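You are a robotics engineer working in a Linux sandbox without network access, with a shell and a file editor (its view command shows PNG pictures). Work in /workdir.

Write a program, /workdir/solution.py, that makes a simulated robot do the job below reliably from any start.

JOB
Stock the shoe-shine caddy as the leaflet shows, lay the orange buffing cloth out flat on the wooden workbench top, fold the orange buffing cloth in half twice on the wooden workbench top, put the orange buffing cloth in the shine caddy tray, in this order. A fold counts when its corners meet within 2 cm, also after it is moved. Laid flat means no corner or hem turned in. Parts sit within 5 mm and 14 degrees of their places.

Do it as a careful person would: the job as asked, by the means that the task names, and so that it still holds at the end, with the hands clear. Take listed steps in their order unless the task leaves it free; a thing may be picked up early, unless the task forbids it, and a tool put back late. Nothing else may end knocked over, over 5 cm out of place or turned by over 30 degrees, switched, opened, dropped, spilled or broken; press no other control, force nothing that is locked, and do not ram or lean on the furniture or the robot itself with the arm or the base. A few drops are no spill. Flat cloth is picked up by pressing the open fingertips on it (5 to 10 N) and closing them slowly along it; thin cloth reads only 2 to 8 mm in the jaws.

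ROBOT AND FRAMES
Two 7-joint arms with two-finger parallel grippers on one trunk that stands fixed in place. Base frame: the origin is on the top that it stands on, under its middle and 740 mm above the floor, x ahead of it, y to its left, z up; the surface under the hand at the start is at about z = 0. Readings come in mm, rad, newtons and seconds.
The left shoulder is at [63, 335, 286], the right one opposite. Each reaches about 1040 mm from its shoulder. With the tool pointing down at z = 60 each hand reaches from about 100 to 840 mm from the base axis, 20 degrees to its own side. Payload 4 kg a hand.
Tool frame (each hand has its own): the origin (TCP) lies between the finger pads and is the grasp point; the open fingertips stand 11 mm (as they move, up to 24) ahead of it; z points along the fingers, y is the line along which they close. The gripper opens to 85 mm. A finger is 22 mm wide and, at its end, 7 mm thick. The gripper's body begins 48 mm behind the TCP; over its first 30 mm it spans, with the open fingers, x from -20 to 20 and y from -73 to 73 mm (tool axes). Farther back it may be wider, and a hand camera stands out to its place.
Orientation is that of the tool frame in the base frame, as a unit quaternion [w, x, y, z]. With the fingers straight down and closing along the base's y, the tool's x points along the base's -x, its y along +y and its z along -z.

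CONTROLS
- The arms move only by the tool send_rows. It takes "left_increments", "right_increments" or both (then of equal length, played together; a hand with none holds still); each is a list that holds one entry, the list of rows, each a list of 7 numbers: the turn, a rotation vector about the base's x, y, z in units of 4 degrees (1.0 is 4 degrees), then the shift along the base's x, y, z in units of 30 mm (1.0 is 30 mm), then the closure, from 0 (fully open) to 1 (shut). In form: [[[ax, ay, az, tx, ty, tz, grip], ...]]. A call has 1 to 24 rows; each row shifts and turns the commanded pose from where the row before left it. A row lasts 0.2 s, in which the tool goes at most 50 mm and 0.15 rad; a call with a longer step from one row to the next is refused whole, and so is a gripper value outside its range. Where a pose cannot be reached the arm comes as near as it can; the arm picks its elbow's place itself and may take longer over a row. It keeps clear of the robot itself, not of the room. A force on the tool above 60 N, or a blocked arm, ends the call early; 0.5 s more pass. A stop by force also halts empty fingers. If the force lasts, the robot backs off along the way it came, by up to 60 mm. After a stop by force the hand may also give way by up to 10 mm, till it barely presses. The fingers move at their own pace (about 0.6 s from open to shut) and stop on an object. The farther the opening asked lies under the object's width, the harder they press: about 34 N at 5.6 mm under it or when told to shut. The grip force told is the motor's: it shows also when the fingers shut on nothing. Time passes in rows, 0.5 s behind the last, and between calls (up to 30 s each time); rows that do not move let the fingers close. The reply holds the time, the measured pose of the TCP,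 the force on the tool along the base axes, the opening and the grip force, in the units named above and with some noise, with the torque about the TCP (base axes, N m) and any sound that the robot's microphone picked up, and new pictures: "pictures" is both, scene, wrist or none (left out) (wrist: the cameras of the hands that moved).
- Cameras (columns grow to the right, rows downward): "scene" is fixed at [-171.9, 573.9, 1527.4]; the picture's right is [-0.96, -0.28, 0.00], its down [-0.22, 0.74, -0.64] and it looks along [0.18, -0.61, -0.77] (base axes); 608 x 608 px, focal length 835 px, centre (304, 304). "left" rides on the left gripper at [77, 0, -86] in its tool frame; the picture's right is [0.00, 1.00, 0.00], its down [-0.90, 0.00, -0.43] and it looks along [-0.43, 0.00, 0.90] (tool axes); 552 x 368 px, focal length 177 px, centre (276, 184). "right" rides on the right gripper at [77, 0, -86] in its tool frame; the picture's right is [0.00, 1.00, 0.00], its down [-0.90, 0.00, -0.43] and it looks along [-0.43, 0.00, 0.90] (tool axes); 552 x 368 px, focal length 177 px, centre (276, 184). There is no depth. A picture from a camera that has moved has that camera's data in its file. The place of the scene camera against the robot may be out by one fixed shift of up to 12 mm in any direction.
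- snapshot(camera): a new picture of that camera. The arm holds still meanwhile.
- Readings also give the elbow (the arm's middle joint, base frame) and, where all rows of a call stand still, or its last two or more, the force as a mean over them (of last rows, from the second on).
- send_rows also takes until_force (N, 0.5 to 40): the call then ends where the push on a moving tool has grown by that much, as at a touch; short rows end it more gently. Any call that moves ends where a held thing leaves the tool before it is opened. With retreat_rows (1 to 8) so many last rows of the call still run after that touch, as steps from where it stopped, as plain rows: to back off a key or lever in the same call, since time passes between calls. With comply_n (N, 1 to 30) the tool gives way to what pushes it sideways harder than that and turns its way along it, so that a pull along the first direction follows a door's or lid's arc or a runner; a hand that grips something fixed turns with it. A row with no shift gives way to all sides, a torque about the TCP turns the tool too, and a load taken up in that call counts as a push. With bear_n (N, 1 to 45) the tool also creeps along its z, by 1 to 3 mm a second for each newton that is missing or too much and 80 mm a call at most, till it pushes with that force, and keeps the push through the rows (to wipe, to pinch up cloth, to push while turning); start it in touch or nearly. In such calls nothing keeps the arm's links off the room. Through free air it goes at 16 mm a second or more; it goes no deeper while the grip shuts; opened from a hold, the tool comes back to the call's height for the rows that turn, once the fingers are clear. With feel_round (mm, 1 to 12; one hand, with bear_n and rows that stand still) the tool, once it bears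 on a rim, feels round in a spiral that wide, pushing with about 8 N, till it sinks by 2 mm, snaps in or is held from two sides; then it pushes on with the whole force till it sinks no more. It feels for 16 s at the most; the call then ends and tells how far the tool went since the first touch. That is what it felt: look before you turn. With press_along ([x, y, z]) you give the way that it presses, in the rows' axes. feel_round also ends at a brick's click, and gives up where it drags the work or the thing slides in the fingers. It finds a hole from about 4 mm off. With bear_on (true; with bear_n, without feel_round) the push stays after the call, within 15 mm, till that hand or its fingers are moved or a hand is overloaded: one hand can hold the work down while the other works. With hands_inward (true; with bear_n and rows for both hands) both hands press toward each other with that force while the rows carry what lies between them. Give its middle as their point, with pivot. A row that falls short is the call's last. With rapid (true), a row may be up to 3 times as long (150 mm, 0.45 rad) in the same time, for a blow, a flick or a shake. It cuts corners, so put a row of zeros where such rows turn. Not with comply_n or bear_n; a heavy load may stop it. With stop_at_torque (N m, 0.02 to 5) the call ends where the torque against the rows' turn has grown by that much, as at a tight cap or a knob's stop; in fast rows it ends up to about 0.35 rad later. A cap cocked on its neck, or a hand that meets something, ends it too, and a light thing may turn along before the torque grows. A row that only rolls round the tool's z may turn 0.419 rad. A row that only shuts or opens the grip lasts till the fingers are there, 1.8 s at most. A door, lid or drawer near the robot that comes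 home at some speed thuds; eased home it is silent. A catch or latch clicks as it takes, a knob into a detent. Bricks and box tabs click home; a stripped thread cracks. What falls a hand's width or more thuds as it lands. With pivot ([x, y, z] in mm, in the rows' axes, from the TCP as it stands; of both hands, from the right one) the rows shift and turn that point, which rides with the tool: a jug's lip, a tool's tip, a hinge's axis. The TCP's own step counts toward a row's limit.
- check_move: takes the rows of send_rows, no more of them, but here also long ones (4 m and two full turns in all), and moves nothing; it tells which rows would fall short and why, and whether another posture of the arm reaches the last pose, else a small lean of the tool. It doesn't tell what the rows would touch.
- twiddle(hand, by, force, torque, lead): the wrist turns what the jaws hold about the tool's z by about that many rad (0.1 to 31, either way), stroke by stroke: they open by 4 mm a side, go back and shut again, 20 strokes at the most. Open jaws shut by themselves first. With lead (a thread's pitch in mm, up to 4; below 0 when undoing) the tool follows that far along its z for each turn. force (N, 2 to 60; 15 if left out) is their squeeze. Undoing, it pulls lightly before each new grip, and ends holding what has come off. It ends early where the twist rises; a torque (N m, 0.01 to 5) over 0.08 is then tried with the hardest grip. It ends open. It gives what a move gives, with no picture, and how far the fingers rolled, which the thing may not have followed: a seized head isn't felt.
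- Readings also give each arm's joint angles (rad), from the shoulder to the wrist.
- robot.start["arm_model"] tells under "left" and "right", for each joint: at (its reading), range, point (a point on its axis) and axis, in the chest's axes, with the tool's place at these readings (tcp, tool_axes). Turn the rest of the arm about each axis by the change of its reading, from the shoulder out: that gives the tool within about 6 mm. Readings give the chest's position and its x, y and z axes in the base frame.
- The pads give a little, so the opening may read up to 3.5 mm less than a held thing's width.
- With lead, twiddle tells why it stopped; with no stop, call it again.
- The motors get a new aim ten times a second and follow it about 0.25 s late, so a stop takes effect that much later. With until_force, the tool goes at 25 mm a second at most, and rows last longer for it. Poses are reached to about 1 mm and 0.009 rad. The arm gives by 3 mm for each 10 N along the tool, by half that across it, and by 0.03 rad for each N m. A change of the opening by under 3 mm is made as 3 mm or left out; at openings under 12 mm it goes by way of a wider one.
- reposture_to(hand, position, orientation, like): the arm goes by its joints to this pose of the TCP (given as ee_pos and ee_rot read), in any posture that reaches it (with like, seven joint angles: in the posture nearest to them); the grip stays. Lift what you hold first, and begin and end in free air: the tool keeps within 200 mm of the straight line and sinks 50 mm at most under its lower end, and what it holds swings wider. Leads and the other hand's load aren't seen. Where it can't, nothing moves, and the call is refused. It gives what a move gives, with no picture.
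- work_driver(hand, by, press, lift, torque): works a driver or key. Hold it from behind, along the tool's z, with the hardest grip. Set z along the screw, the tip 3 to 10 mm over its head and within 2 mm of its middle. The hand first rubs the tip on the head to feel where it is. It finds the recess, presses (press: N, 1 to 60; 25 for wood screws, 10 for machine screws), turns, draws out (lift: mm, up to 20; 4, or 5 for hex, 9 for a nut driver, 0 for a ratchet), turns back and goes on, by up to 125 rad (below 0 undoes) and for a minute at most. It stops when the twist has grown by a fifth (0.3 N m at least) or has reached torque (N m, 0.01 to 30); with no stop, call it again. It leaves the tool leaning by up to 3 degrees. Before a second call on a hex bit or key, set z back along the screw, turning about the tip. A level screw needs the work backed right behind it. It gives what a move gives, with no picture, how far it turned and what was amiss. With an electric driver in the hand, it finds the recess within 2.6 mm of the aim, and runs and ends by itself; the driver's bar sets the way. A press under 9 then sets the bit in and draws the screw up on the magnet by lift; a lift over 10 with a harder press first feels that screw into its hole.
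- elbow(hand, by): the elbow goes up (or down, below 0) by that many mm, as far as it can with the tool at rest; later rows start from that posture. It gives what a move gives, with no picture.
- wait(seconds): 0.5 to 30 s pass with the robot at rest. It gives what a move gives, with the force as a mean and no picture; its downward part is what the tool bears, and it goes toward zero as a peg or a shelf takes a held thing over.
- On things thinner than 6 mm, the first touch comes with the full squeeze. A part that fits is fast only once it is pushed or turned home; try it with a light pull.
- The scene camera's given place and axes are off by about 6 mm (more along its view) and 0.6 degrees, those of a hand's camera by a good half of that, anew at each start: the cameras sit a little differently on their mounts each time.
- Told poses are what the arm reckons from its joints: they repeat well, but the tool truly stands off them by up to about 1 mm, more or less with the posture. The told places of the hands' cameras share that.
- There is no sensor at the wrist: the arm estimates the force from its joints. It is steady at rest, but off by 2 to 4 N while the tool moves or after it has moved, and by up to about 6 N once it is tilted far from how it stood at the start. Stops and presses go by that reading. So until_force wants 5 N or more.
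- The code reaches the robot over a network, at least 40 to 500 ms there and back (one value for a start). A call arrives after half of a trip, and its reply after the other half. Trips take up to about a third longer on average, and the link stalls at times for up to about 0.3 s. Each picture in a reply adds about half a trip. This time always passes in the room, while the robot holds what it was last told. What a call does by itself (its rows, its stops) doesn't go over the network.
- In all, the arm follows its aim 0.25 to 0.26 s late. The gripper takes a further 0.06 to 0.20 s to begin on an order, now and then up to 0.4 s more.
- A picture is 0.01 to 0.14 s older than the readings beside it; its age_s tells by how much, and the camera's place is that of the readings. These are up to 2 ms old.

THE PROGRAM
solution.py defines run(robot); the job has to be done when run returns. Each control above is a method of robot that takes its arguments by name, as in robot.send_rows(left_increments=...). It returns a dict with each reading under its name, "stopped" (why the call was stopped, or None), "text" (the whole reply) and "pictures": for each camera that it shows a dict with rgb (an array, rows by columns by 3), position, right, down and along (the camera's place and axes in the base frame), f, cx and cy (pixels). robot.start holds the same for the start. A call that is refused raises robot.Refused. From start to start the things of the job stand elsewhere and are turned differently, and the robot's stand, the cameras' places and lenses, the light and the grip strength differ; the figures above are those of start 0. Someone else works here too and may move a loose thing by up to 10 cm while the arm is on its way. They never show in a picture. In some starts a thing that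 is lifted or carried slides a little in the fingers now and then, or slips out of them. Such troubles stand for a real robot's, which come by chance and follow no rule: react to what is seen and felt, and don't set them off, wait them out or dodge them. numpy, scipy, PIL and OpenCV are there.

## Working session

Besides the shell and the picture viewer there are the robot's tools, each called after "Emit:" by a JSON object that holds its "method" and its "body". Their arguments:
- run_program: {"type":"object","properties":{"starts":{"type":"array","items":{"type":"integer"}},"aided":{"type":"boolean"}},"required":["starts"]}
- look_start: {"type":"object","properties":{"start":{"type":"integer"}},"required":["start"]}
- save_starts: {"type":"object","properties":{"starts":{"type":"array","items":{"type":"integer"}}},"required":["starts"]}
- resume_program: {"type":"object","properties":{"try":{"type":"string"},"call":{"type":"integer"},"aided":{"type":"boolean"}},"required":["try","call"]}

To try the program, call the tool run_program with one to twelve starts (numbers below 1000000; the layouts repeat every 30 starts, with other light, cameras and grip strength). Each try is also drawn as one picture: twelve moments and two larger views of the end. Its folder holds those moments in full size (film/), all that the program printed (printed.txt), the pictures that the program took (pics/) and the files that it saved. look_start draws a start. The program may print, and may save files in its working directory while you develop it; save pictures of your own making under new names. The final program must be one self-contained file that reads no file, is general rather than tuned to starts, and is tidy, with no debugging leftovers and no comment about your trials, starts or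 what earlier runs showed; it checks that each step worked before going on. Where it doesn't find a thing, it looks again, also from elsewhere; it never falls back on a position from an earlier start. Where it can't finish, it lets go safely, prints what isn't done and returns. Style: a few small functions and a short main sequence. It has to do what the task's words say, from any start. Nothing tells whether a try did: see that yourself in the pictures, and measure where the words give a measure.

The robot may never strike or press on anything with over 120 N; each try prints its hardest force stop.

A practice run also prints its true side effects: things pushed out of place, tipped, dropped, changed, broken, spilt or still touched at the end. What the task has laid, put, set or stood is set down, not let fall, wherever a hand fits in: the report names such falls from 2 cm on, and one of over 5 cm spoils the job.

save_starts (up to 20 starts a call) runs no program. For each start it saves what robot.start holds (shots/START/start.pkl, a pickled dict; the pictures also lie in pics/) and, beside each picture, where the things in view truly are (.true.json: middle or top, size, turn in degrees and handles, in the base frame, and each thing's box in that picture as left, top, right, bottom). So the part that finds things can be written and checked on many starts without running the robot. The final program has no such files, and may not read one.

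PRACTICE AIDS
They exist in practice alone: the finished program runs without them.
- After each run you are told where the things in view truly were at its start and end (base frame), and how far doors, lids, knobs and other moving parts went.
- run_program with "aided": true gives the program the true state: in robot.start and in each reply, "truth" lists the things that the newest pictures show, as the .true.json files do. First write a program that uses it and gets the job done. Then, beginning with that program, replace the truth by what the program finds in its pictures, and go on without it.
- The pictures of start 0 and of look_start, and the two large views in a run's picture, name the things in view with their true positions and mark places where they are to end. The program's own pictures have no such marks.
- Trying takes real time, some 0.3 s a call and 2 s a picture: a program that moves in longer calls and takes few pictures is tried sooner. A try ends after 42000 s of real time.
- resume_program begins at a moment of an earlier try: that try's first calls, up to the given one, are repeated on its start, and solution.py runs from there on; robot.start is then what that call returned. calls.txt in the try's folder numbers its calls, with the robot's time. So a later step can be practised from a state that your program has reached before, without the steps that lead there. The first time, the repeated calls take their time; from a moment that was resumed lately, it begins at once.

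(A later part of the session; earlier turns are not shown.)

```bash
cd /workdir && cat dev/p0_head.py dev/p1_view.py dev/p2_arm.py
```

```text
"""Stocks the shoe-shine caddy, then lays the buffing cloth flat, folds it twice and puts it in the tray.

Lengths are in mm and angles in rad, in the robot's base frame unless a name says otherwise.
"""
from contextlib import suppress
from itertools import combinations, permutations, product, takewhile

import cv2
import numpy as np
from scipy import ndimage
from scipy.spatial.transform import Rotation

UP = np.array([0.0, 0.0, 1.0])
EDGE_STRENGTH = 0.5
OPEN = 85.0
UPPER_ARM, FOREARM, HAND = 421.0, 314.0, 310.0


# ---------------------------------------------------------------- geometry and pictures

def unit(v):
    v = np.asarray(v, float)
    return v / np.maximum(np.linalg.norm(v, axis=-1, keepdims=True), 1e-9)


def dot(a, b):
    return (a * b).sum(-1)


def arccos(value):
    return np.arccos(np.clip(value, -1, 1))


def wrapped(angle):
    return (angle + np.pi) % (2 * np.pi) - np.pi


def times(lengths, vectors):
    return np.asarray(lengths, float)[..., None] * vectors


def turn(rotvec):
    shape = np.shape(rotvec)
    return Rotation.from_rotvec(np.reshape(rotvec, (-1, 3))).as_matrix().reshape(shape + (3,))


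def between(a, b):
    """The turn from axes a to axes b, as a rotation vector."""
    return Rotation.from_matrix(b @ a.T).as_rotvec()


def heading(angle):
    return np.stack([np.cos(angle), np.sin(angle), np.zeros(np.shape(angle))], -1)


def bearing(v):
    return np.arctan2(v[..., 1], v[..., 0])


def at_height(point, z):
    return np.array([point[0], point[1], z], float)


class Frame:
    """A place on the bench: an origin and a turn about the vertical."""

    def __init__(self, x, y, yaw):
        self.origin, self.yaw, self.axes = np.array([x, y, 0.0]), yaw, turn(UP * yaw)

    def world(self, local):
        return np.asarray(local, float) @ self.axes.T + self.origin

    def local(self, world):
        return (np.asarray(world, float) - self.origin) @ self.axes


class View:
    """A hand camera's picture. The mount is the camera's shift and turn against its told place."""

    def __init__(self, picture, pos, rot, gap, mount):
        self.picture, self.pos, self.rot, self.gap, self.f = picture, pos, rot, gap, picture['f']
        self.middle = np.array([picture['cx'], picture['cy']]) - 0.5
        self.remount(mount)
        self.tones, self.edges = tones(picture['rgb']), edge_image(picture['rgb'])
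        self.lines = cv2.GaussianBlur(cv2.morphologyEx(self.edges[..., 1], cv2.MORPH_TOPHAT, np.ones((7, 7))), (0, 0), 0.5)
        self.free = np.zeros(self.tones.shape[:2], np.float32)
        self.free[3:int(self.project(pos + rot @ [23, 0, -48])[1]), 3:-3] = 1
        finger = [(x * half, gap / 2 + y, z) for x in (-1, 1) for half, ys, z in
                  ((12, (-1, 9), tip_ahead(gap) + 1), (14, (-2, 18), tip_ahead(gap) - 36), (20, (-15, 40), -50)) for y in ys]
        for side in (-1, 1):
            corners = self.project(pos + np.multiply(finger, [1, side, 1]) @ rot.T)
            cv2.fillConvexPoly(self.free, cv2.convexHull(corners.round().astype(np.int32)), 0)

    def remount(self, mount):
        told = np.array([self.picture[name] for name in ('right', 'down', 'along')], float)
        self.axes, self.eye = turn(mount[3:]) @ told, self.picture['position'] + mount[:3] @ told

    def project(self, points):
        d = (np.asarray(points, float) - self.eye) @ self.axes.T
        return self.middle + self.f * d[..., :2] / np.maximum(d[..., 2:], 1.0)

    def at(self, image, points):
        return sample(image, self.project(points))

    def sees(self, points):
        return self.at(self.free, points) > 0.9

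    def drawn(self, edges, shown=True):
        """The pixels of edge points and of their neighbours along the edge, and which of them can be seen."""
        return self.project(np.stack([edges[:, 0], edges[:, 0] + edges[:, 1]], 1)), self.sees(edges[:, 0]) & shown


def sample(image, pixels):
    """The image's values at the pixels (any array of column, row pairs); zero outside it."""
    flat = np.asarray(pixels, np.float32).reshape(-1, 2)
    padded = np.resize(flat, (len(flat) // 1024 + 1, 1024, 2))
    values = cv2.remap(image, padded, None, cv2.INTER_LINEAR)
    return values.reshape(-1, *image.shape[2:])[:len(flat)].reshape(pixels.shape[:-1] + image.shape[2:])


def line(a, b, count):
    """Points along a straight edge, each with its direction."""
    a, b = np.array(a, float), np.array(b, float)
    share = (np.arange(count)[:, None] + 0.5) / count
    return np.stack([a + share * (b - a), np.tile(unit(b - a), (count, 1))], 1)


def circle(centre, radius, count):
    """Points round a level circle, each with its direction."""
    angle = np.arange(count) * 2 * np.pi / count
    out = np.stack([np.cos(angle), np.sin(angle), 0 * angle], 1)
    return np.stack([centre + radius * out, np.cross(UP, out)], 1)


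def placed(edges, axes, origin):
    moved = edges @ axes.T
    moved[:, 0] += origin
    return moved


def nearest_edges(image, pixels, normals, reach):
    """How far along each normal the clearest edge lies (in a grey image: the clearest line), and how strong it is."""
    steps = np.arange(-reach - 1, reach + 1.01, 0.5)
    along = normals[:, ::-1] * [1, -1]
    lines = pixels[:, None] + steps[:, None] * normals[:, None]
    profile = sum(sample(image, lines + side * along[:, None]) for side in (-1, 0, 1)) / 3
    slope = profile[:, 1:-1] if image.ndim == 2 else np.linalg.norm(profile[:, 2:] - profile[:, :-2], axis=-1)
    peak = (slope[:, 1:-1] >= slope[:, :-2]) & (slope[:, 1:-1] >= slope[:, 2:])
    merit = slope[:, 1:-1] * peak * np.exp(-0.7 * (steps[2:-2] / reach) ** 2)
    rows, best = np.arange(len(pixels)), merit.argmax(1) + 1
    before, top, after = slope[rows, best - 1], slope[rows, best], slope[rows, best + 1]
    shift = np.clip(0.25 * (before - after) / np.minimum(before - 2 * top + after, -1e-6), -0.5, 0.5)
    return steps[best + 1] + shift, top * (merit.max(1) > 0)


def fit_edges(outline, guess, spread, images, reaches):
    """Moves a model till its outline lies on the edges in the images.

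    outline(x) gives the model as drawn in each image. Returns x and the share of the outline that is borne out.
    """
    guess, spread = np.array(guess, float), np.array(spread, float)
    x = guess.copy()
    for reach in reaches:
        drawn = outline(x)
        normals = [unit(ends[:, 1] - ends[:, 0])[:, ::-1] * [1, -1] for ends, _ in drawn]
        found = [nearest_edges(image, ends[:, 0], normal, reach)
                 for image, (ends, _), normal in zip(images, drawn, normals)]
        offset, strength = np.concatenate(found, axis=1)
        seen, normals = np.concatenate([seen for _, seen in drawn]), np.concatenate(normals)

        def across(state):
            return (np.concatenate([ends[:, 0] for ends, _ in outline(state)]) * normals).sum(1)

        now = across(x)
        slopes = np.stack([(across(x + 0.01 * step) - now) / 0.01 for step in np.diag(spread)], 1)
        trust, step = seen * np.clip(strength / EDGE_STRENGTH, 0, 1) ** 2, np.zeros(len(x))
        for _ in range(5):
            weight = trust / (1 + ((offset - slopes @ step) / (0.25 * reach)) ** 2)
            step = np.linalg.solve(slopes.T @ (slopes * weight[:, None]) + 4 * np.eye(len(x)),
                                   slopes.T @ (weight * offset) - 4 * (x - guess) / spread)
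        x = x + step * spread
    agreed = trust * np.exp(-(offset - slopes @ step) ** 2)
    return x, agreed.sum() / max(seen.sum(), 1)


def edge_image(rgb):
    """A smoothed picture in which edges in the shade count nearly as much as those in the light."""
    return cv2.GaussianBlur(np.sqrt(rgb.astype(np.float32) + 10), (0, 0), 0.6)



def tones(rgb):
    """How red, how yellow, how light and how rosy each pixel is."""
    red, green, blue = cv2.split(np.log(cv2.GaussianBlur(rgb.astype(np.float32), (0, 0), 0.6) + 6))
    return np.dstack([red - green, green - blue, red, red - 1.6 * green + 0.6 * blue])


# ---------------------------------------------------------------- arms

HOVER = 310.0
RESTS = {'left': (60, 15, 430, 0.6), 'right': (290, -480, 390, 2.5)}
LEANS = np.r_[[0 * UP], 0.22 * heading(np.arange(6) * np.pi / 3), 0.46 * heading((np.arange(8) + 0.5) * np.pi / 4)]


class Unfinished(Exception):
    """A step of the job could not be done."""


def pointing(yaw, pitch=0.0):
    """Tool axes with the fingers down and the camera behind them as seen along yaw.

    A pitch above zero swings the fingers away from the camera's side.
    """
    return turn(times(yaw, UP)) @ turn(times(pitch, [0, -1, 0])) @ np.diag([-1.0, 1.0, -1.0])


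def tip_ahead(gap):
    """How far the fingertips stand ahead of the TCP."""
    return 24 - 13 * (gap / OPEN) ** 2.4


def hand_balls(gap):
    """Balls (x, y, z, radius in the tool frame) that fill the hand."""
    finger = [(x, 3.5, z, 3.7) for x in (-7.5, 7.5) for z in (-3.7, -15)]
    finger += [(0, 7, -33, 12), (0, 13, -50, 15), (0, 11, -73, 20)]
    fingers = [(x, side * (gap / 2 + y), tip_ahead(gap) + z, r) for x, y, z, r in finger for side in (-1, 1)]
    body = [(0, 0, -88, 40), (0, 0, -130, 43), (0, 0, -190, 48), (0, 0, -250, 48), (0, 0, -HAND, 56), (50, 0, -105, 18),
            (86, 0, -102, 26), (52, 26, -165, 27), (52, -26, -165, 27), (-48, 0, -118, 20)]
    return np.array(fingers + body, float)


class Hand:
    """One arm, with its latest readings. Methods that take a pose also take arrays of poses."""

    def __init__(self, robot, side):
        model = robot.start['arm_model'][side]
        self.robot, self.side, self.sense = robot, side, model['axis'][0][2]
        self.shoulder = robot.start['chest position'] + at_height(model['point'][0], 0)
        self.mount, self.rest = np.zeros(6), (np.array(RESTS[side][:3], float), pointing(RESTS[side][3]))
        self.read(robot.start)
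        self.opening = OPEN

    def read(self, reply):
        self.pos = np.array(reply[self.side + '_ee_pos'], float)
        self.rot = Rotation.from_quat(np.roll(reply[self.side + '_ee_rot'], -1)).as_matrix()
        self.gap, self.force = reply[self.side + '_finger_gap'], np.array(reply[self.side + '_contact_force'], float)
        self.joints = reply[self.side + '_joint angles']

    def raise_elbow(self):
        """Brings an elbow that has strayed to the side back to the top."""
        if abs(self.joints[2]) > 0.22:
            with suppress(self.robot.Refused):
                self.read(self.robot.elbow(hand=self.side, by=60))

    def look(self):
        return View(self.robot.snapshot(camera=self.side)['pictures'][self.side], self.pos, self.rot, self.gap, self.mount)

    def posture(self, pos, rot):
        """The elbow, the joint angles and the room left to the arm's limits, with the elbow at its highest."""
        out = pos - HAND * rot[..., 2] - self.shoulder
        span, azimuth = np.linalg.norm(out, axis=-1), bearing(out)
        shoulder = arccos(out[..., 2] / span) - arccos((UPPER_ARM ** 2 + span ** 2 - FOREARM ** 2) / (2 * UPPER_ARM * span))
        upper = times(np.sin(shoulder), heading(azimuth)) + times(np.cos(shoulder), UP)
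        fore, across = unit(out - UPPER_ARM * upper), heading(azimuth + np.pi / 2)
        hinge = np.cross(fore, rot[..., 2])
        swivel = np.arctan2(dot(hinge, np.cross(across, fore)), dot(hinge, across))
        bend, twist = arccos(dot(fore, rot[..., 2])), np.arctan2(dot(hinge, rot[..., 0]), -dot(hinge, rot[..., 1]))
        inward, sideways = bend * np.cos(swivel), bend * np.sin(swivel)
        sideways = np.sign(sideways) * np.maximum(abs(sideways) - 0.3, 0)  # the elbow takes up a small sideways bend
        flip = np.where(-inward > abs(sideways), -1, 1)
        roll = np.arctan2(flip * sideways, flip * inward)
        twist = wrapped(twist + swivel - roll)
        angles = np.min([2.04 - bend, 3.05 - abs(twist), shoulder + 0.45], axis=0)
        joints = [azimuth, shoulder, 0 * span, arccos(dot(upper, fore)), roll, flip * bend, twist]
        return self.shoulder + UPPER_ARM * upper, np.stack(joints, -1), np.min([span - 243, 730 - span, 150 * angles], axis=0)

    def balls(self, pos, rot, gap):
        """The centres and the radii of balls that fill the hand and the arm."""
        hand, elbow, wrist = hand_balls(gap), self.posture(pos, rot)[0], pos - HAND * rot[..., 2]
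        arm = [wrist + k / 4 * (elbow - wrist) for k in (1, 2, 3, 4)] + [elbow + k / 5 * (self.shoulder - elbow) for k in (1, 2, 3)]
        centres = hand[:, :3] @ np.swapaxes(rot, -1, -2) + pos[..., None, :]
        return np.concatenate([centres, np.stack(arm, -2)], -2), np.r_[hand[:, 3], [56] * len(arm)]

    def room(self, pos, rot, gap, solids):
        """The least room that a pose leaves, to the arm's limits or to the solids."""
        return np.minimum(self.posture(pos, rot)[2], clearance(*self.balls(pos, rot, gap), solids))

    def eased(self, point, rot, solids, ahead=0.0, gap=OPEN):
        """The pose that puts the place so far ahead of the TCP on the point, leant to gain room; and that room."""
        rots = turn(LEANS) @ rot[..., None, :, :]
        room = self.room(point[..., None, :] - ahead * rots[..., 2], rots, gap, solids)
        best = (np.minimum(room, 25) - 20 * np.linalg.norm(LEANS, axis=1)).argmax(-1)[..., None]
        rot = np.take_along_axis(rots, best[..., None, None], -3)[..., 0, :, :]
        return point - ahead * rot[..., 2], rot, np.take_along_axis(room, best, -1)[..., 0]

    def at_rest(self):
        return Solid(self.rest[0] + 180 * UP, [85, 0, 205])

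    def way(self, start, goal, shares):
        """Poses on the straight way; the turn about the vertical goes the way round that the wrist can follow."""
        ends = []
        for pos, rot in (start, goal):
            lean = unit(np.cross(-UP, rot[:, 2])) * arccos(-rot[2, 2])
            about = np.pi + self.posture(pos, rot)[1][[0, 6]].sum()
            ends.append(np.r_[pos, lean, about + wrapped(bearing(-turn(-lean) @ rot[:, 0]) - about)])
        states = ends[0] + np.outer(shares, ends[1] - ends[0])
        return list(zip(states[:, :3], turn(states[:, 3:6]) @ pointing(states[:, 6])))


def rows_for(paths, openings):
    return {hand.side + '_increments': [[
        [*np.degrees(between(a[1], b[1])) / 4, *(b[0] - a[0]) / 30, float(np.clip(1 - opening / OPEN, 0, 1))]
        for a, b, opening in zip([(hand.pos, hand.rot)] + path, path, openings[hand])]] for hand, path in paths.items()}


def send(paths, openings, **options):
    """Plays one pose and one opening a row. Returns False if the hands did not get to the end."""
    hands = list(paths)
    for first in range(0, len(paths[hands[0]]), 24):
        part, opening = ({hand: rows[hand][first:first + 24] for hand in hands} for rows in (paths, openings))
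        reply = hands[0].robot.send_rows(**rows_for(part, opening), **options)
        for hand in hands:
            hand.read(reply)
            hand.opening = opening[hand][-1]
        if reply['stopped'] or any(np.linalg.norm(hand.pos - part[hand][-1][0]) > 12
                                   or np.linalg.norm(between(hand.rot, part[hand][-1][1])) > 0.09 for hand in hands):
            return False
    return True


def paths_through(goals, step, angle):
    paths = {hand: [(hand.pos, hand.rot)] for hand in goals[0]}
    for goal in goals:
        rows = 1
        for hand, path in paths.items():
            fine = hand.way(path[-1], goal[hand], np.linspace(0, 1, 11))
            rows = max(rows, np.linalg.norm(fine[-1][0] - fine[0][0]) / step,
                       10 * max(np.linalg.norm(between(a[1], b[1])) for a, b in zip(fine, fine[1:])) / angle)
        for hand, path in paths.items():
            path += hand.way(path[-1], goal[hand], np.linspace(0, 1, int(np.ceil(rows)) + 1)[1:])
    return {hand: path[1:] for hand, path in paths.items()}


def move(*goals, step=42, angle=0.125, **options):
    """Takes the hands through the goals, each a dict of hand to pose. Returns whether they got there."""
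    paths = paths_through(goals, step, angle)
    return send(paths, {hand: [hand.opening] * len(path) for hand, path in paths.items()}, **options)


def can_move(*goals):
    paths = paths_through(goals, 1000, 1.5)
    robot = next(iter(paths)).robot
    try:
        reply = robot.check_move(**rows_for(paths, {hand: [hand.opening] * len(path) for hand, path in paths.items()}))
    except robot.Refused:
        return False
    return 'would fall short' not in reply['text']


def grip(hands, opening, rows=1, **options):
    """Brings the fingers to an opening."""
    return send({hand: [(hand.pos, hand.rot)] * rows for hand in hands},
                {hand: np.linspace(hand.opening, opening, rows + 1)[1:] for hand in hands}, **options)


def shift(hands, by, **options):
    return move({hand: (hand.pos + by, hand.rot) for hand in hands}, **options)


def rise(hands, solids):
    low = [hand for hand in hands if hand.pos[2] < HOVER - 10]
    return not low or move({hand: hand.eased(at_height(hand.pos, HOVER), hand.rot, solids, gap=hand.opening)[:2] for hand in low})


def swing(hand, pos, rot):
    """Goes to a pose high over the bench and takes up the posture with the elbow at its highest."""
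    like = hand.posture(pos, rot)[1] * np.where(np.arange(7) % 2, 1, hand.sense)
    try:
        hand.read(hand.robot.reposture_to(hand=hand.side, position=pos.tolist(), like=like.tolist(),
                                          orientation=np.roll(Rotation.from_matrix(rot).as_quat(), 1).tolist()))
    except hand.robot.Refused:
        return can_move({hand: (pos, rot)}) and move({hand: (pos, rot)})
    return np.linalg.norm(hand.pos - pos) < 6


def stand_by(hand):
    """Takes a hand out of the way, to its own side."""
    return np.linalg.norm(hand.pos - hand.rest[0]) < 20 or swing(hand, *hand.rest)


def poses_along(hand, poses):
    """The places and the axes of the tool at short steps along a way."""
    steps = [step for a, b in zip(poses, poses[1:]) for step in hand.way(a, b, np.linspace(0, 1, 13))]
    return tuple(np.array(values) for values in zip(*steps))


def travel(hand, pose, solids, high=False):
    """Takes a hand to a pose, over whatever stands between. By the high way the arm also takes up its best posture."""
    for up in () if high else (0, 60, 130):
        way = [(at_height(pos, max(hand.pos[2], pose[0][2]) + up), rot) for pos, rot in ((hand.pos, hand.rot), pose)]
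        goals = [{hand: step} for step in way + [pose]]
        if hand.room(*poses_along(hand, way), hand.opening, solids).min() > 12 and can_move(*goals):
            return move(*goals)
    over = [hand.eased(at_height(pos, max(pos[2], HOVER)), rot, solids)[:2] for pos, rot in ((hand.pos, hand.rot), pose)]
    return move({hand: over[0]}) and swing(hand, *over[1]) and move({hand: pose})


def look_from(hand, point, yaw, solids, high=False):
    hand.opening = OPEN
    travel(hand, hand.eased(point, pointing(yaw), solids)[:2], solids, high)
    return hand.look()


class Solid:
    """A box, or a cylinder about its own z whose half sizes are (radius, 0, half its length)."""

    def __init__(self, centre, half, axes=np.eye(3)):
        self.centre, self.half, self.axes = np.array(centre, float), np.array(half, float), axes

    def distance(self, points):
        x, y, z = np.abs(np.tensordot(self.axes, points - self.centre, (0, -1)))
        x, y = (np.hypot(x, y), 0 * y - 1e3) if self.half[1] == 0 else (x, y)
        x, y, z = x - self.half[0], y - self.half[1], z - self.half[2]
        outside = np.sqrt(np.maximum(x, 0) ** 2 + np.maximum(y, 0) ** 2 + np.maximum(z, 0) ** 2)
        return outside + np.minimum(np.maximum(np.maximum(x, y), z), 0)


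def clearance(centres, radii, solids):
    return np.min([(solid.distance(centres) - radii).min(-1) for solid in solids], axis=0)


def apart(a, b):
    """The room between two arms, each given by its balls."""
    (centres_a, radii_a), (centres_b, radii_b) = ((centres[..., radii > 10, :], radii[radii > 10]) for centres, radii in (a, b))
    distance = np.linalg.norm(centres_a[..., None, :] - centres_b[..., None, :, :], axis=-1)
    return (distance - radii_a[:, None] - radii_b).min((-1, -2))


def robot_solids(hands):
    """The mast between the arms, and the arms' pedestals."""
    mast = [Solid([0, 0, 48], [50, 0, 48]), Solid([-18, 0, 106], [88, 30, 16]),
            Solid([-106, 0, 500], [20, 0, 410], turn([0, -0.265, 0]))]
    return mast + [Solid(at_height(hand.shoulder, 170), [48, 0, 170]) for hand in hands]
```

```bash
cd /workdir && sed -n 1,380p dev/p5_cloth.py
```

```text
# ---------------------------------------------------------------- seeing the cloth

SHORT, LONG = 294.0, 315.0
CLOTH = (SHORT * LONG) ** 0.5
V = dict(gap1=40, cuff=50, reach=50, inset=15, tray='ridge', depth=50, gap3=84, edge3=14, side3=12, press3=True, roll=0.05)


def cloth_outline(view, bench):
    """The largest orange patch on the bench or in the tray, as evenly spaced points that run anticlockwise round it."""
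    image = ((view.tones - bench.wood) @ np.float32([1, 0.6, 0, 0])) * view.free
    for z in (3, 24):
        orange = cv2.GaussianBlur(view.at(image, PLAN.points + UP * (z - 3)), (0, 0), 0.6) * bench.top
        mask = largest_patch(ndimage.binary_opening(orange > 0.3, iterations=6))
        if mask.sum() * PLAN.cell ** 2 < 0.05 * CLOTH ** 2:
            return None
        if not in_caddy(bench.caddy, PLAN.points[mask].mean(0)):
            break
    mask = largest_patch(ndimage.binary_opening(orange > (0.42 + z / 150) * np.median(orange[mask]), iterations=2))
    contour = max(cv2.findContours(mask.astype(np.uint8), cv2.RETR_EXTERNAL, cv2.CHAIN_APPROX_NONE)[0], key=len)
    ring = PLAN.place(ndimage.gaussian_filter1d(contour[:, 0].astype(float), 1.0, axis=0, mode='wrap'))
    run = np.r_[0, np.cumsum(np.linalg.norm(np.roll(ring, -1, 0) - ring, axis=1))]
    even = np.arange(0, run[-1], 2.0)
    ring = np.stack([np.interp(even, run[:-1], ring[:, k], period=run[-1]) for k in range(3)], 1)
    return ring if area_of(ring) > 0 else ring[::-1]


def area_of(ring):
    return np.cross(ring, np.roll(ring, -1, 0))[:, 2].sum() / 2


def tips_of(ring):
    """The outline's points that stick out: the index of each, its inward bearing and its odds of being a corner."""
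    def opening(near, far):
        ahead, behind = np.roll(ring, -far, 0) - np.roll(ring, -near, 0), np.roll(ring, far, 0) - np.roll(ring, near, 0)
        return np.arctan2(np.cross(ahead, behind)[:, 2], dot(ahead, behind)) % (2 * np.pi), ahead

    sharp, (wide, ahead) = opening(0, 12)[0], opening(4, 16)
    odds = 2.5 - 1.6 * np.maximum(sharp, 1.6) + 0.3 * np.exp(-((wide - np.pi / 2) / 0.4) ** 2)
    picks = np.flatnonzero((sharp == ndimage.minimum_filter1d(sharp, 21, mode='wrap')) & (sharp < max(2.6, sharp.min() + 0.1)))
    return [(k, bearing(ahead[k]) + wide[k] / 2, odds[k]) for k in picks]


def hem_odds(ring, first, last):
    """The log odds that two tips are the corners of one hem: best if they are sharp and a long straight edge joins them."""
    edge = min((np.roll(ring, -i, 0)[:(j - i) % len(ring) + 1] for i, j in permutations((first[0], last[0]))), key=len)
    length, bent = np.linalg.norm(edge[-1] - edge[0]), np.ptp(edge @ np.cross(UP, unit(edge[-1] - edge[0])))
    return first[2] + last[2] + min(length, 290) / 80 - max(length - LONG - 3, 0) / 10 - 0.9 * np.log(bent + 3) - 9 * (length < 160)


def side_of(ring, a, b, reach):
    """The straight line, as a point and a direction, that the outline follows from near a to near b."""
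    way = unit(b - a)
    share, off = (ring - a) @ way / np.linalg.norm(b - a), (ring - a) @ np.cross(UP, way)
    near = ring[(abs(off) < reach) & (abs(share - 0.5) < 0.42)]
    if len(near) < 15:
        return a, way
    return near.mean(0), np.linalg.svd(near - near.mean(0), full_matrices=False)[2][0]


class Sheet:
    """The cloth's outline, with the four-sided figure that fits it and how far the two differ."""

    def __init__(self, ring):
        corners = np.array([at_height(p, 3) for p in cv2.boxPoints(cv2.minAreaRect(ring[:, :2].astype(np.float32)))])
        corners = corners if area_of(corners) > 0 else corners[::-1]
        for reach in (30, 14, 8):
            sides = [side_of(ring, corners[k - 1], corners[k], reach) for k in range(4)]
            corners = np.array([p + d * np.cross(q - p, e)[2] / (np.cross(d, e)[2] + 1e-9)
                                for (p, d), (q, e) in zip(sides, sides[1:] + sides[:1])])
        edges = np.roll(corners, -1, 0) - corners
        self.ring, self.corners, self.middle = ring, corners, ring.mean(0)
        self.share, self.sides = area_of(ring) / CLOTH ** 2, np.linalg.norm(edges, axis=1)
        self.blunt = np.linalg.norm(ring - corners[:, None], axis=-1).min(1)
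        off = abs(np.cross(unit(edges), ring[:, None] - corners)[..., 2])
        self.ragged = np.array([off[off.argmin(1) == k, k].max(initial=0) for k in range(4)])
        self.lacking = min(np.tile([SHORT, LONG], 2) - self.sides, np.tile([LONG, SHORT], 2) - self.sides, key=np.linalg.norm)

    def is_whole(self, lacking, blunt):
        """Whether the outline is that of the whole cloth, with no side shorter and no corner blunter than that."""
        return self.lacking.max() < lacking and self.lacking.min() > -25 and max(*self.blunt, *self.ragged) < blunt

    def side(self, k):
        return self.corners[[k, (k + 1) % 4]]

    def edge(self, way):
        """The two ends of the side that faces that way."""
        return self.side(((self.corners + np.roll(self.corners, -1, 0)) @ way).argmax())


def find_cloth(hands, bench, guess, height=440):
    """Looks down on the cloth from over its middle."""
    left, right = hands
    stand_by(left)
    others = [bench.middle + bench.caddy.axes @ [u, v, 0] for u, v in ((0, 0), (0, -200), (300, -200))]
    for _ in range(6):
        out = unit((guess - right.shoulder) * [1, 1, 0])
        swing(right, *right.eased(at_height(guess - 60 * out, height), pointing(bearing(-out)), bench.solids + [left.at_rest()])[:2])
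        ring = cloth_outline(right.look(), bench)
        if ring is not None and np.linalg.norm((ring.mean(0) - guess)[:2]) < 70:
            return Sheet(ring)
        if ring is None and not others:
            break
        guess = others.pop(0) if ring is None else ring.mean(0)
    raise Unfinished('the cloth is not to be seen')


# ---------------------------------------------------------------- carrying the cloth

class Pinch:
    """A place to pinch: the point where the ridge comes to stand, its bearing and the opening to start from.

    Slant is the angle between the ridge and the cloth's trail when it is laid; leeway lists other turns that will do.
    With a sweep, one finger stays put and the other comes to it in that direction.
    """

    def __init__(self, point, ridge, gap, slant=np.pi / 2, leeway=(), sweep=0 * UP, level=0):
        self.point, self.ridge, self.gap = at_height(point, level + 1), ridge, gap
        self.slant, self.turns, self.sweep = slant, np.r_[0, leeway], sweep

    def moved(self, old, new):
        """The same pinch once the cloth has gone from one frame to another."""
        return Pinch(new.world(old.local(self.point)), self.ridge + new.yaw - old.yaw, self.gap, self.slant, self.turns[1:])


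class Carry:
    """A way to move the cloth: each hand's poses, from over its pinch, through the pinch, along its track."""

    def __init__(self, merit, *holds):
        self.merit, self.gap = merit, holds[0][1].gap
        self.poses = {hand: (pos, rot) for hand, _, pos, rot in holds}
        self.still = {hand: np.sign(rot[1, :, 1] @ pinch.sweep) for hand, pinch, _, rot in holds}
        self.lane, self.taut, self.pressed = None, False, False

    def at(self, k, up=0.0):
        return {hand: (pos[k] + UP * up, rot[k]) for hand, (pos, rot) in self.poses.items()}

    def rest(self, first):
        return [self.at(k) for k in range(first, len(next(iter(self.poses.values()))[0]))]

    def span(self, k):
        (a, _), (b, _) = self.poses.values()
        return np.linalg.norm(a[k] - b[k])

    def widen(self, by, first):
        (a, _), (b, _) = self.poses.values()
        step = unit((a - b)[first:] * [1, 1, 0]) * by / 2
        a[first:] += step
        b[first:] -= step


def pinch_poses(hand, pinch, yaws, solids):
    """For each yaw, the best pose in which the fingertips stand on the cloth, and its merit."""
    pitches = np.array([0, 0.2, -0.2, 0.4, -0.4, 0.6, -0.6])
    rot = pointing(yaws[:, None], pitches)
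    pos = pinch.point - pinch.gap / 2 * pinch.sweep - tip_ahead(pinch.gap) * rot[..., 2] + times(11 * abs(np.sin(pitches)) + 1, UP)
    room = np.min([hand.room(pos + UP * up, rot, pinch.gap, solids) for up in (0, 80)], axis=0)
    merit = np.where(room > 6, np.minimum(room, 25) - 50 * abs(pitches), -np.inf)
    best = np.arange(len(yaws)), merit.argmax(1)
    return pos[best], rot[best], merit[best]


def holds_for(hand, pinch, track, solids, other=None):
    """A hand's best ways to pinch and then to follow a track (points, turns of the cloth there).

    Other is the pinch and the track of the other hand, to which this one leaves room.
    """
    turns = np.tile(pinch.turns, 2)
    yaws = pinch.ridge + turns + np.repeat([0, np.pi], len(pinch.turns))
    beside = [Solid(other[0].point + UP * 230, [60, 0, 170])] if other else []
    pos, rot, merit = pinch_poses(hand, pinch, yaws, solids + beside)
    kept = merit > -np.inf
    yaws, pos, rot, merit = yaws[kept], pos[kept], rot[kept], (merit - 25 * abs(turns))[kept]
    if not kept.any():
        return pos, rot, merit
    points, others = (np.r_[[at_height(job[0].point, HOVER)], job[1][0]] for job in ((pinch, track), other or (pinch, track)))
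    beside = [Solid(others[:, None, None] + UP * 230, [60, 0, 170])] if other else []
    way = hand.eased(points, pointing(yaws[:, None] + np.r_[0, track[1]]), solids + beside, tip_ahead(0), 20)
    pos, rot, room = np.insert(way[0], 1, pos, axis=1), np.insert(way[1], 1, rot, axis=1), way[2].min(1)
    unwinds = abs(np.diff(hand.posture(pos, rot)[1][..., 6])).max(1) > np.pi
    leaning = np.arccos(-rot[..., 2, 2].clip(-1, 1))
    merit = np.where((room > 5) & ~unwinds, merit + np.minimum(room, 25) - 20 * (leaning.mean(1) + leaning[:, -1]), -np.inf)
    best = [k for k in np.argsort(-merit)[:4] if merit[k] > -np.inf]
    return pos[best], rot[best], merit[best]


def carries_for(hands, pinches, tracks, solids):
    """The ways in which one hand for each pinch can take it along its track."""
    jobs, found, gap = list(zip(pinches, tracks)), [], pinches[0].gap
    if len(jobs) == 1:
        return [Carry(merit, (hand, pinches[0], pos, rot)) for hand in hands for pos, rot, merit in zip(
            *holds_for(hand, *jobs[0], solids + [other.at_rest() for other in hands if other is not hand]))]
    for first, second in (hands, hands[::-1]):
        if unit(first.shoulder - second.shoulder) @ unit(tracks[0][0][-1] - tracks[1][0][-1]) < -0.3:
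            continue
        a = holds_for(first, *jobs[0], solids, jobs[1])
        b = holds_for(second, *jobs[1], solids, jobs[0]) if len(a[2]) else a
        if len(b[2]):
            room = apart(first.balls(a[0][:, None], a[1][:, None], gap), second.balls(b[0], b[1], gap)).min(-1)
            merit = a[2][:, None] + b[2] + 0.6 * np.minimum(room, 70)
            i, j = np.unravel_index(np.where(room > 15, merit, -np.inf).argmax(), merit.shape)
            if room[i, j] > 15:
                found.append(Carry(merit[i, j], (first, pinches[0], a[0][i], a[1][i]), (second, pinches[1], b[0][j], b[1][j])))
    return found


def touches_for(hands, pinches, solids):
    return carries_for(hands, pinches, [(pinch.point[None] + 60 * UP, [0]) for pinch in pinches], solids)


def lanes_on(bench, ahead, turns, shifts=(0, -50, 50)):
    """Places to lay cloth, as (merit, frame): it is drawn in along the frame's x and its held edge ends at the origin."""
    return [(-abs(by) / 5, Frame(*(bench.middle + ahead * heading(yaw) + by * bench.caddy.axes[:, 1])[:2], yaw))
            for yaw in bench.caddy.yaw + np.radians(turns) for by in shifts]


def trailing(hang, drag, drop=12):
    """The way, in a lane's frame, that lays hanging cloth out flat. Its hem touches down at a glancing angle."""
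    path = [[-hang - 90, 0, hang + 14], [-0.95 * hang - 15, 0, 0.92 * hang - 6], [-0.5 * hang - 15, 0, 0.45 * hang], [-25, 0, 28]]
    return np.r_[np.subtract(path, [drag, 0, 0]), [[0, 0, drop]]]


def tracks_to(lane, pinches, laying):
    """How the pinches, the left one first, lift the cloth and lay it in the lane; and how far it swings."""
    laying, left, right = lane.world(laying), pinches[0].point, pinches[-1].point
    middle, over, high = at_height((left + right) / 2, 0), at_height(laying[0], 0), UP * (laying[0, 2] + 10)
    centres = np.r_[[middle + 40 * UP, middle + high, (middle + over) / 2 + high], laying]
    shares, tracks = np.interp(np.arange(len(centres)), [1, 3], [0, 1]), []
    swung = wrapped(lane.yaw + np.pi / 2 - bearing(left - right)) if len(pinches) == 2 else 0
    for side, pinch in zip((1, -1), pinches):
        turned = swung + wrapped(lane.yaw + np.pi + side * pinch.slant - pinch.ridge - swung)
        across = np.linalg.norm(left - right) * heading(lane.yaw + np.pi / 2 + (shares - 1) * swung)
        tracks.append((centres + side * across / 2, shares * turned))
    return tracks, swung


def carries_to(lanes, hands, pinches, laying, bench):
    """The ways to lay the cloth in these lanes. Of two pinches, the first ends on the left."""
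    found = []
    for merit, lane in lanes:
        tracks, swung = tracks_to(lane, pinches, laying)
        for carry in carries_for(hands, pinches, tracks, bench.solids) if abs(swung) < 2.2 else []:
            carry.merit, carry.lane = carry.merit + merit - 8 * abs(tracks[0][1][-1]), lane
            found.append(carry)
    return found


def get_ready(hands, carries):
    """Takes the hands over the pinches of the best carry that the arms can follow, and returns it."""
    for carry in sorted(carries, key=lambda carry: -carry.merit)[:4]:
        if all(swing(hand, *carry.at(0)[hand]) if hand in carry.poses else stand_by(hand) for hand in hands[::-1]) and can_move(*carry.rest(1)):
            return carry
        stand_by(hands[0])
    return None


def holds_cloth(hand):
    return hand.opening == 0 and 0.6 < hand.gap < 25


def press_on(carry, force=8):
    """Sets the fingertips on the cloth. Returns whether they got there."""
    for hand in carry.poses:
        hand.opening = carry.gap
    return move(carry.at(1, up=80), carry.at(1, up=25), carry.at(1, up=10), carry.at(1, up=4)) and grip(list(carry.poses), carry.gap, rows=4, bear_n=force)


def stroke(carry, opening, force):
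    """Opens or shuts fingers that press on the cloth."""
    paths, gaps = {}, {}
    for hand, still in carry.still.items():
        gaps[hand] = np.linspace(hand.opening, opening, int(abs(opening - hand.opening) / 6) + 2)[1:]
        aside = times(still * (hand.opening - gaps[hand]) / 2, hand.rot[:, 1])
        ahead = times(np.maximum(tip_ahead(hand.opening) - tip_ahead(gaps[hand]), 0), hand.rot[:, 2])
        paths[hand] = [(pos, hand.rot) for pos in hand.pos + aside + ahead]
    return send(paths, gaps, bear_n=force)


def pinch_up(carry):
    """Presses the open fingertips on the cloth, shuts them and lifts a little."""
    if press_on(carry):
        stroke(carry, 0, 8)
        shift(carry.poses, UP * 15, step=10)


def tauten(carry):
    """Draws the hands apart till the cloth between them is straight, and widens the rest of the carry to match."""
    a, b = carry.poses
    way, before, slack = unit((a.pos - b.pos) * [1, 1, 0]), a.force - b.force, 300 - carry.span(5)
    move({a: (a.pos + way * slack / 2, a.rot), b: (b.pos - way * slack / 2, b.rot)}, step=2.5, until_force=7)
    pull = max(0.0, (before - a.force + b.force) @ way / 2)
    carry.widen((a.pos - b.pos) @ way - carry.span(5) - 0.6 * pull, 5)


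def lay_down(carry):
    """Pinches the cloth, lifts it, lets it come to rest, lays it and lets go. Returns whether it stayed in hand."""
    hands = list(carry.poses)
    pinch_up(carry)
    note('carry', carry)
    if carry.taut:
        carry.widen(min(230 - carry.span(5), 0), 3)
    done = all(holds_cloth(hand) for hand in hands) and move(*carry.rest(2)[:4], step=28)
    for hand in hands * done:
        hand.raise_elbow()
    if done and carry.taut:
        tauten(carry)
    done = done and move(*[carry.at(5)] * 6)
    note('hang', carry)
    done = done and move(*carry.rest(6), step=16)
    if not done and any(holds_cloth(hand) and hand.pos[2] > 70 for hand in hands):
        move(*carry.rest(2)[-2:], step=24)
    note('laid', carry)
    if done and carry.pressed:
        move(carry.at(-1, up=-6)) and grip(hands, 0, rows=4, bear_n=6) and stroke(carry, min(carry.gap + 8, 84), 6)
    grip(hands, max(hands[0].opening, 36), 3)
    shift(hands, UP * 36, step=12)
    note('open', carry)
    return done


# ---------------------------------------------------------------- spreading, folding and putting away

def corner_pinches(sheet, pair, flip):
    """Pinches on two tips of the outline, first the one that is to end on the left."""
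    a, b = (Pinch(sheet.ring[k] + 28 * heading(inward), inward, 48, np.pi / 4 + flip * np.pi / 2, (-0.5, 0.5)) for k, inward, _ in pair)
    return (b, a) if (np.cross(a.point - b.point, heading(a.ridge) + heading(b.ridge))[2] > 0) == flip else (a, b)


def spreads(hands, bench, sheet, held, flip):
    """The ways to hang the cloth up by two likely corners, other than those last held, and lay it out, perhaps flipped.

    If the best two are out of reach, places are preferred that bring them within it.
    """
    def worth(pair):
        again = sum(np.linalg.norm((sheet.ring[tip[0]] - point)[:2]) < 60 for tip in pair for point in held)
        return 100 * (hem_odds(sheet.ring, *pair) - 0.3 * again ** 2)

    found, wanted = [], None
    for pair in sorted(combinations(tips_of(sheet.ring), 2), key=worth, reverse=True)[:4]:
        if worth(pair) < -170 or found and worth(pair) + 150 < max(carry.merit for carry in found):
            break
        (left, right), lanes = corner_pinches(sheet, pair, flip), lanes_on(bench, 130, (90, -90))
        if wanted and not flip:
            now = Frame(*(left.point + right.point)[:2] / 2, bearing(left.point - right.point) - np.pi / 2)
            lanes += [(merit + 60, lane) for merit, lane in lanes + lanes_on(bench, 130, (60, -60, 120, -120), (0, -70))
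                      if touches_for(hands, [pinch.moved(now, lane) for pinch in wanted], bench.solids)]
        for carry in carries_to(lanes, hands, [left, right], trailing(280, 0, 22 if flip else 14), bench):
            carry.merit, carry.taut, carry.pressed = carry.merit + worth(pair), True, not flip
            carry.info = dict(kind='F' if flip else 's', odds=round(worth(pair) / 100, 1), wanted=bool(wanted))
            found.append(carry)
        wanted = wanted or not found and (left, right)
    return found


def drags(hands, bench, sheet, held):
    """The ways to lift a heap by a likely corner, best the one that trailed farthest, and to trail it out."""
    def worth(tip):
        return 100 * tip[2] + min((np.linalg.norm(ring[tip[0]] - point) for point in held), default=0) / 2

    ring, found = sheet.ring, []
    path = np.array([[-380, 0, 390], [-330, 0, 350], [-200, 0, 200], [-30, 0, 30], [0, 0, 14]])
    for tip in sorted(tips_of(ring), key=worth, reverse=True)[:4]:
        point = ring[tip[0]] + 29 * heading(tip[1])
        pinch = Pinch(point, tip[1], 48, 0, (-0.8, 0.8), level=18 * in_caddy(bench.caddy, point))
        for carry in carries_to(lanes_on(bench, 160, (90, -90)), hands, [pinch], path, bench):
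            carry.merit, carry.pressed = carry.merit + worth(tip), True
            found.append(carry)
    return found


def wipe(hands, bench, start, end):
    """Pins the cloth with one fingertip and wipes it out flat with the other, which is held a little higher."""
    gap, out = np.linalg.norm(end - start), unit(end - start)
    pinch = Pinch(start, bearing(out) + np.pi / 2, gap, sweep=-out, level=20 * in_caddy(bench.caddy, start))
    carry = get_ready(hands, touches_for(hands, [pinch], bench.solids))
    if carry:
        (hand, (pos, rot)), = carry.poses.items()
        carry.gap, pos[1] = 0, pos[1] - out * gap / 2 + (tip_ahead(gap) - tip_ahead(0)) * rot[1, :, 2]
        rot[1] = turn(V['roll'] * np.cross(out, UP)) @ rot[1]
```

```bash
cd /workdir && sed -n 381,800p dev/p5_cloth.py
```

```text
        note('wipe', end, -out, hand, 0)
        if press_on(carry, 6):
            stroke(carry, gap, 6)
        shift([hand], UP * 30, step=10)
        note('wipe', end, -out, hand, 2)
    rise(hands, bench.solids)


def wipe_corner(hands, bench, sheet, k):
    corner, flap = sheet.corners[k], np.clip(sheet.blunt[k], 24, 34)
    edge = sheet.ring[np.linalg.norm(sheet.ring - corner, axis=1).argmin()]
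    inward = unit(sheet.middle - corner)
    inward = unit(edge - corner) if (edge - corner) @ inward > 10 else inward
    wipe(hands, bench, edge + (flap + 24) * inward, edge - min(flap, 58 - flap) * inward)


def tug(hands, bench, a, b):
    """Presses the shut fingertips on the two ends of a hem and strokes outward, which draws its pleats out."""
    along = unit(b - a)
    for inset in (18, 55, 95):
        spots = [Pinch(corner + inset * np.cross(UP, along) + 24 * way, bearing(way), 0, leeway=np.array([1, -1, 2]) * np.pi / 4)
                 for corner, way in ((a, along), (b, -along))]
        carry = get_ready(hands, touches_for(hands, spots, bench.solids))
        if carry:
            break
    if carry and press_on(carry, 6):
        move({hand: (hand.pos - 16 * heading(spot.ridge), hand.rot) for hand, spot in zip(carry.poses, spots)}, step=3, bear_n=5)
        shift(hands, UP * 30, step=8)
    rise(hands, bench.solids)


def smooth(hands, bench, sheet, held):
    """Wipes out the corners and tugs the hems of a cloth that lies nearly flat."""
    for first in (True, False):
        rough = [k for k in range(4) if sheet.blunt[k] > 10 or first and max(sheet.lacking[[k - 1, k]]) > 15 and any(
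            np.linalg.norm(sheet.corners[k] - point) < 70 for point in held)]
        if rough and sheet.is_whole(70, 45) and (first or sheet.share > before + 0.01):
            before = sheet.share
            for k in rough:
                wipe_corner(hands, bench, sheet, k)
            sheet = find_cloth(hands, bench, sheet.middle)
            note('flat', sheet, 'w')
        else:
            break
    for _ in range(3):
        if sheet.is_whole(8, 12) or not sheet.is_whole(35, 14):
            break
        k, before = sheet.lacking.argmax(), sheet.lacking.sum()
        tug(hands, bench, *sheet.side(k))
        sheet = find_cloth(hands, bench, sheet.middle)
        note('flat', sheet, 't')
        if sheet.lacking.sum() > before - 4:
            break
    return sheet


def flatten(hands, bench, sheet):
    """Spreads and smooths the cloth till its outline is that of the whole square."""
    held, near_misses = [], 0
    for _ in range(30):
        flip = near_misses % 3 == 2 and sheet.is_whole(60, 45)
        near_misses += sheet.is_whole(60, 45)
        carry = (sheet.share > 0.28 and get_ready(hands, spreads(hands, bench, sheet, held, flip))
                 or get_ready(hands, drags(hands, bench, sheet, held)))
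        if not carry:
            raise Unfinished('no edge of the cloth is within reach')
        done = lay_down(carry)
        held = [pos for pos, _ in carry.at(-1 if done else 1).values()]
        rise(hands, bench.solids)
        sheet = find_cloth(hands, bench, carry.lane.world([-CLOTH / 2, 0, 0]) if done else sheet.middle)
        note('flat', sheet, getattr(carry, 'info', {}).get('kind', 'd') + 'x' * (not done))
        sheet = smooth(hands, bench, sheet, held)
        if sheet.is_whole(10, 12):
            return sheet
    raise Unfinished('the cloth does not lie flat')


def carried(hands, bench, carries):
    """Makes the best of these carries. Returns it, or None if the cloth did not get there."""
    carry = get_ready(hands, carries)
    done = carry and lay_down(carry)
    rise(hands, bench.solids)
    return carry if done else None


def fold_lanes(hands, bench):
    """The lanes for the first fold from which the second can be made."""
    found = []
    for merit, lane in lanes_on(bench, 75, (45, 60, 120, 135, -45, -60, -120, -135), (0, -45)):
        after = second_folds(hands, bench, lane.world([[15, -150, 0], [15, 150, 0]]), lane.world([[-135, 150, 0], [-135, -150, 0]]))
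        if after:
            found.append((merit + max(carry.merit for carry in after), lane))
    return found


def first_folds(hands, bench, sheet, lanes):
    """The ways to lift the flat cloth by the ends of a middle line and lay it doubled."""
    found = []
    for k in range(4):
        ends = sheet.side(k).mean(0), sheet.side(k - 2).mean(0)
        pinches = [Pinch(end + 14 * unit(other - end), bearing(other - end), V['gap1']) for end, other in permutations(ends)]
        found += carries_to(lanes, hands, pinches, trailing(sheet.sides[k] / 2 - V['gap1'] / 2 + 4, 40), bench)
    return found


def second_folds(hands, bench, crease, hems):
    """The ways to sweep one end of the strip up into a cuff and carry it over to the other end.

    The ends of the strip's crease and of its hems are given anticlockwise round it.
    """
    found, cuff = [], V['cuff']
    share, z = np.array([[0.02, 35], [0.14, 75], [0.32, 105], [0.5, 115], [0.75, 90], [0.95, 45], [1, 16]]).T
    for (a, b), (far_a, far_b) in permutations(zip(hems, crease[::-1])):
        way = unit(far_a + far_b - a - b)
        pinches = [Pinch(end + cuff * way + inset * unit(other - end), bearing(other - end), cuff + 10, sweep=way) for end, other, inset in ((a, b, 15), (b, a, V['inset']))]
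        goals = [far_a - V['reach'] * way + (pinch.point - a) @ unit(b - a) * unit(far_b - far_a) for pinch in pinches]
        tracks = [(pinch.point + times(share, goal - pinch.point) + times(z, UP), 0 * z) for pinch, goal in zip(pinches, goals)]
        for carry in carries_for(hands, pinches, tracks, bench.solids):
            carry.lane = Frame(*((crease + hems).mean(0) / 2 + 15 * way)[:2], bearing(-way))
            found.append(carry)
    return found


def stowings(hands, bench, sheet, to_corners, to_crease):
    """The ways to raise a ridge through the folded cloth, beside its last crease, and lay it in the tray."""
    tray = bench.caddy.world([0, 36, 0])
    if V['tray'] == 'corner':
        corner = sheet.corners[(sheet.corners @ to_corners).argmax()]
        pinch = Pinch(corner + V['depth'] * unit(sheet.middle - corner), bearing(sheet.middle - corner), V['gap3'], 0, level=18 * in_caddy(bench.caddy, corner))
        ahead, turns, path = 105 - V['depth'], (45, -45, -135), np.array([[-250, 0, 198], [-185, 0, 165], [-84, 0, 75], [-15, 0, 48], [0, 0, 32]])
    else:
        a, b = sheet.edge(to_crease)
        inward, side = np.cross(UP, unit(b - a)), V['side3'] * np.sign((b - a) @ to_corners)
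        pinch = Pinch((a + b) / 2 + side * unit(b - a) + (V['edge3'] + V['gap3']) * inward, bearing(b - a), V['gap3'], -np.pi / 2, sweep=inward, level=3 + 18 * in_caddy(bench.caddy, a))
        ahead, turns = 78 - V['edge3'] - V['gap3'], (0, 180, -90)
        path = np.array([[-140, side, 135], [-100, side, 100], [-60, side, 62], [-15, side, 45], [0, side, 32]])
    lanes = [(0, Frame(*(tray + ahead * heading(yaw))[:2], yaw)) for yaw in bench.caddy.yaw + np.radians(turns)]
    found = carries_to(lanes, hands, [pinch], path, bench)
    for carry in found:
        carry.pressed = V['press3']
    return found
```

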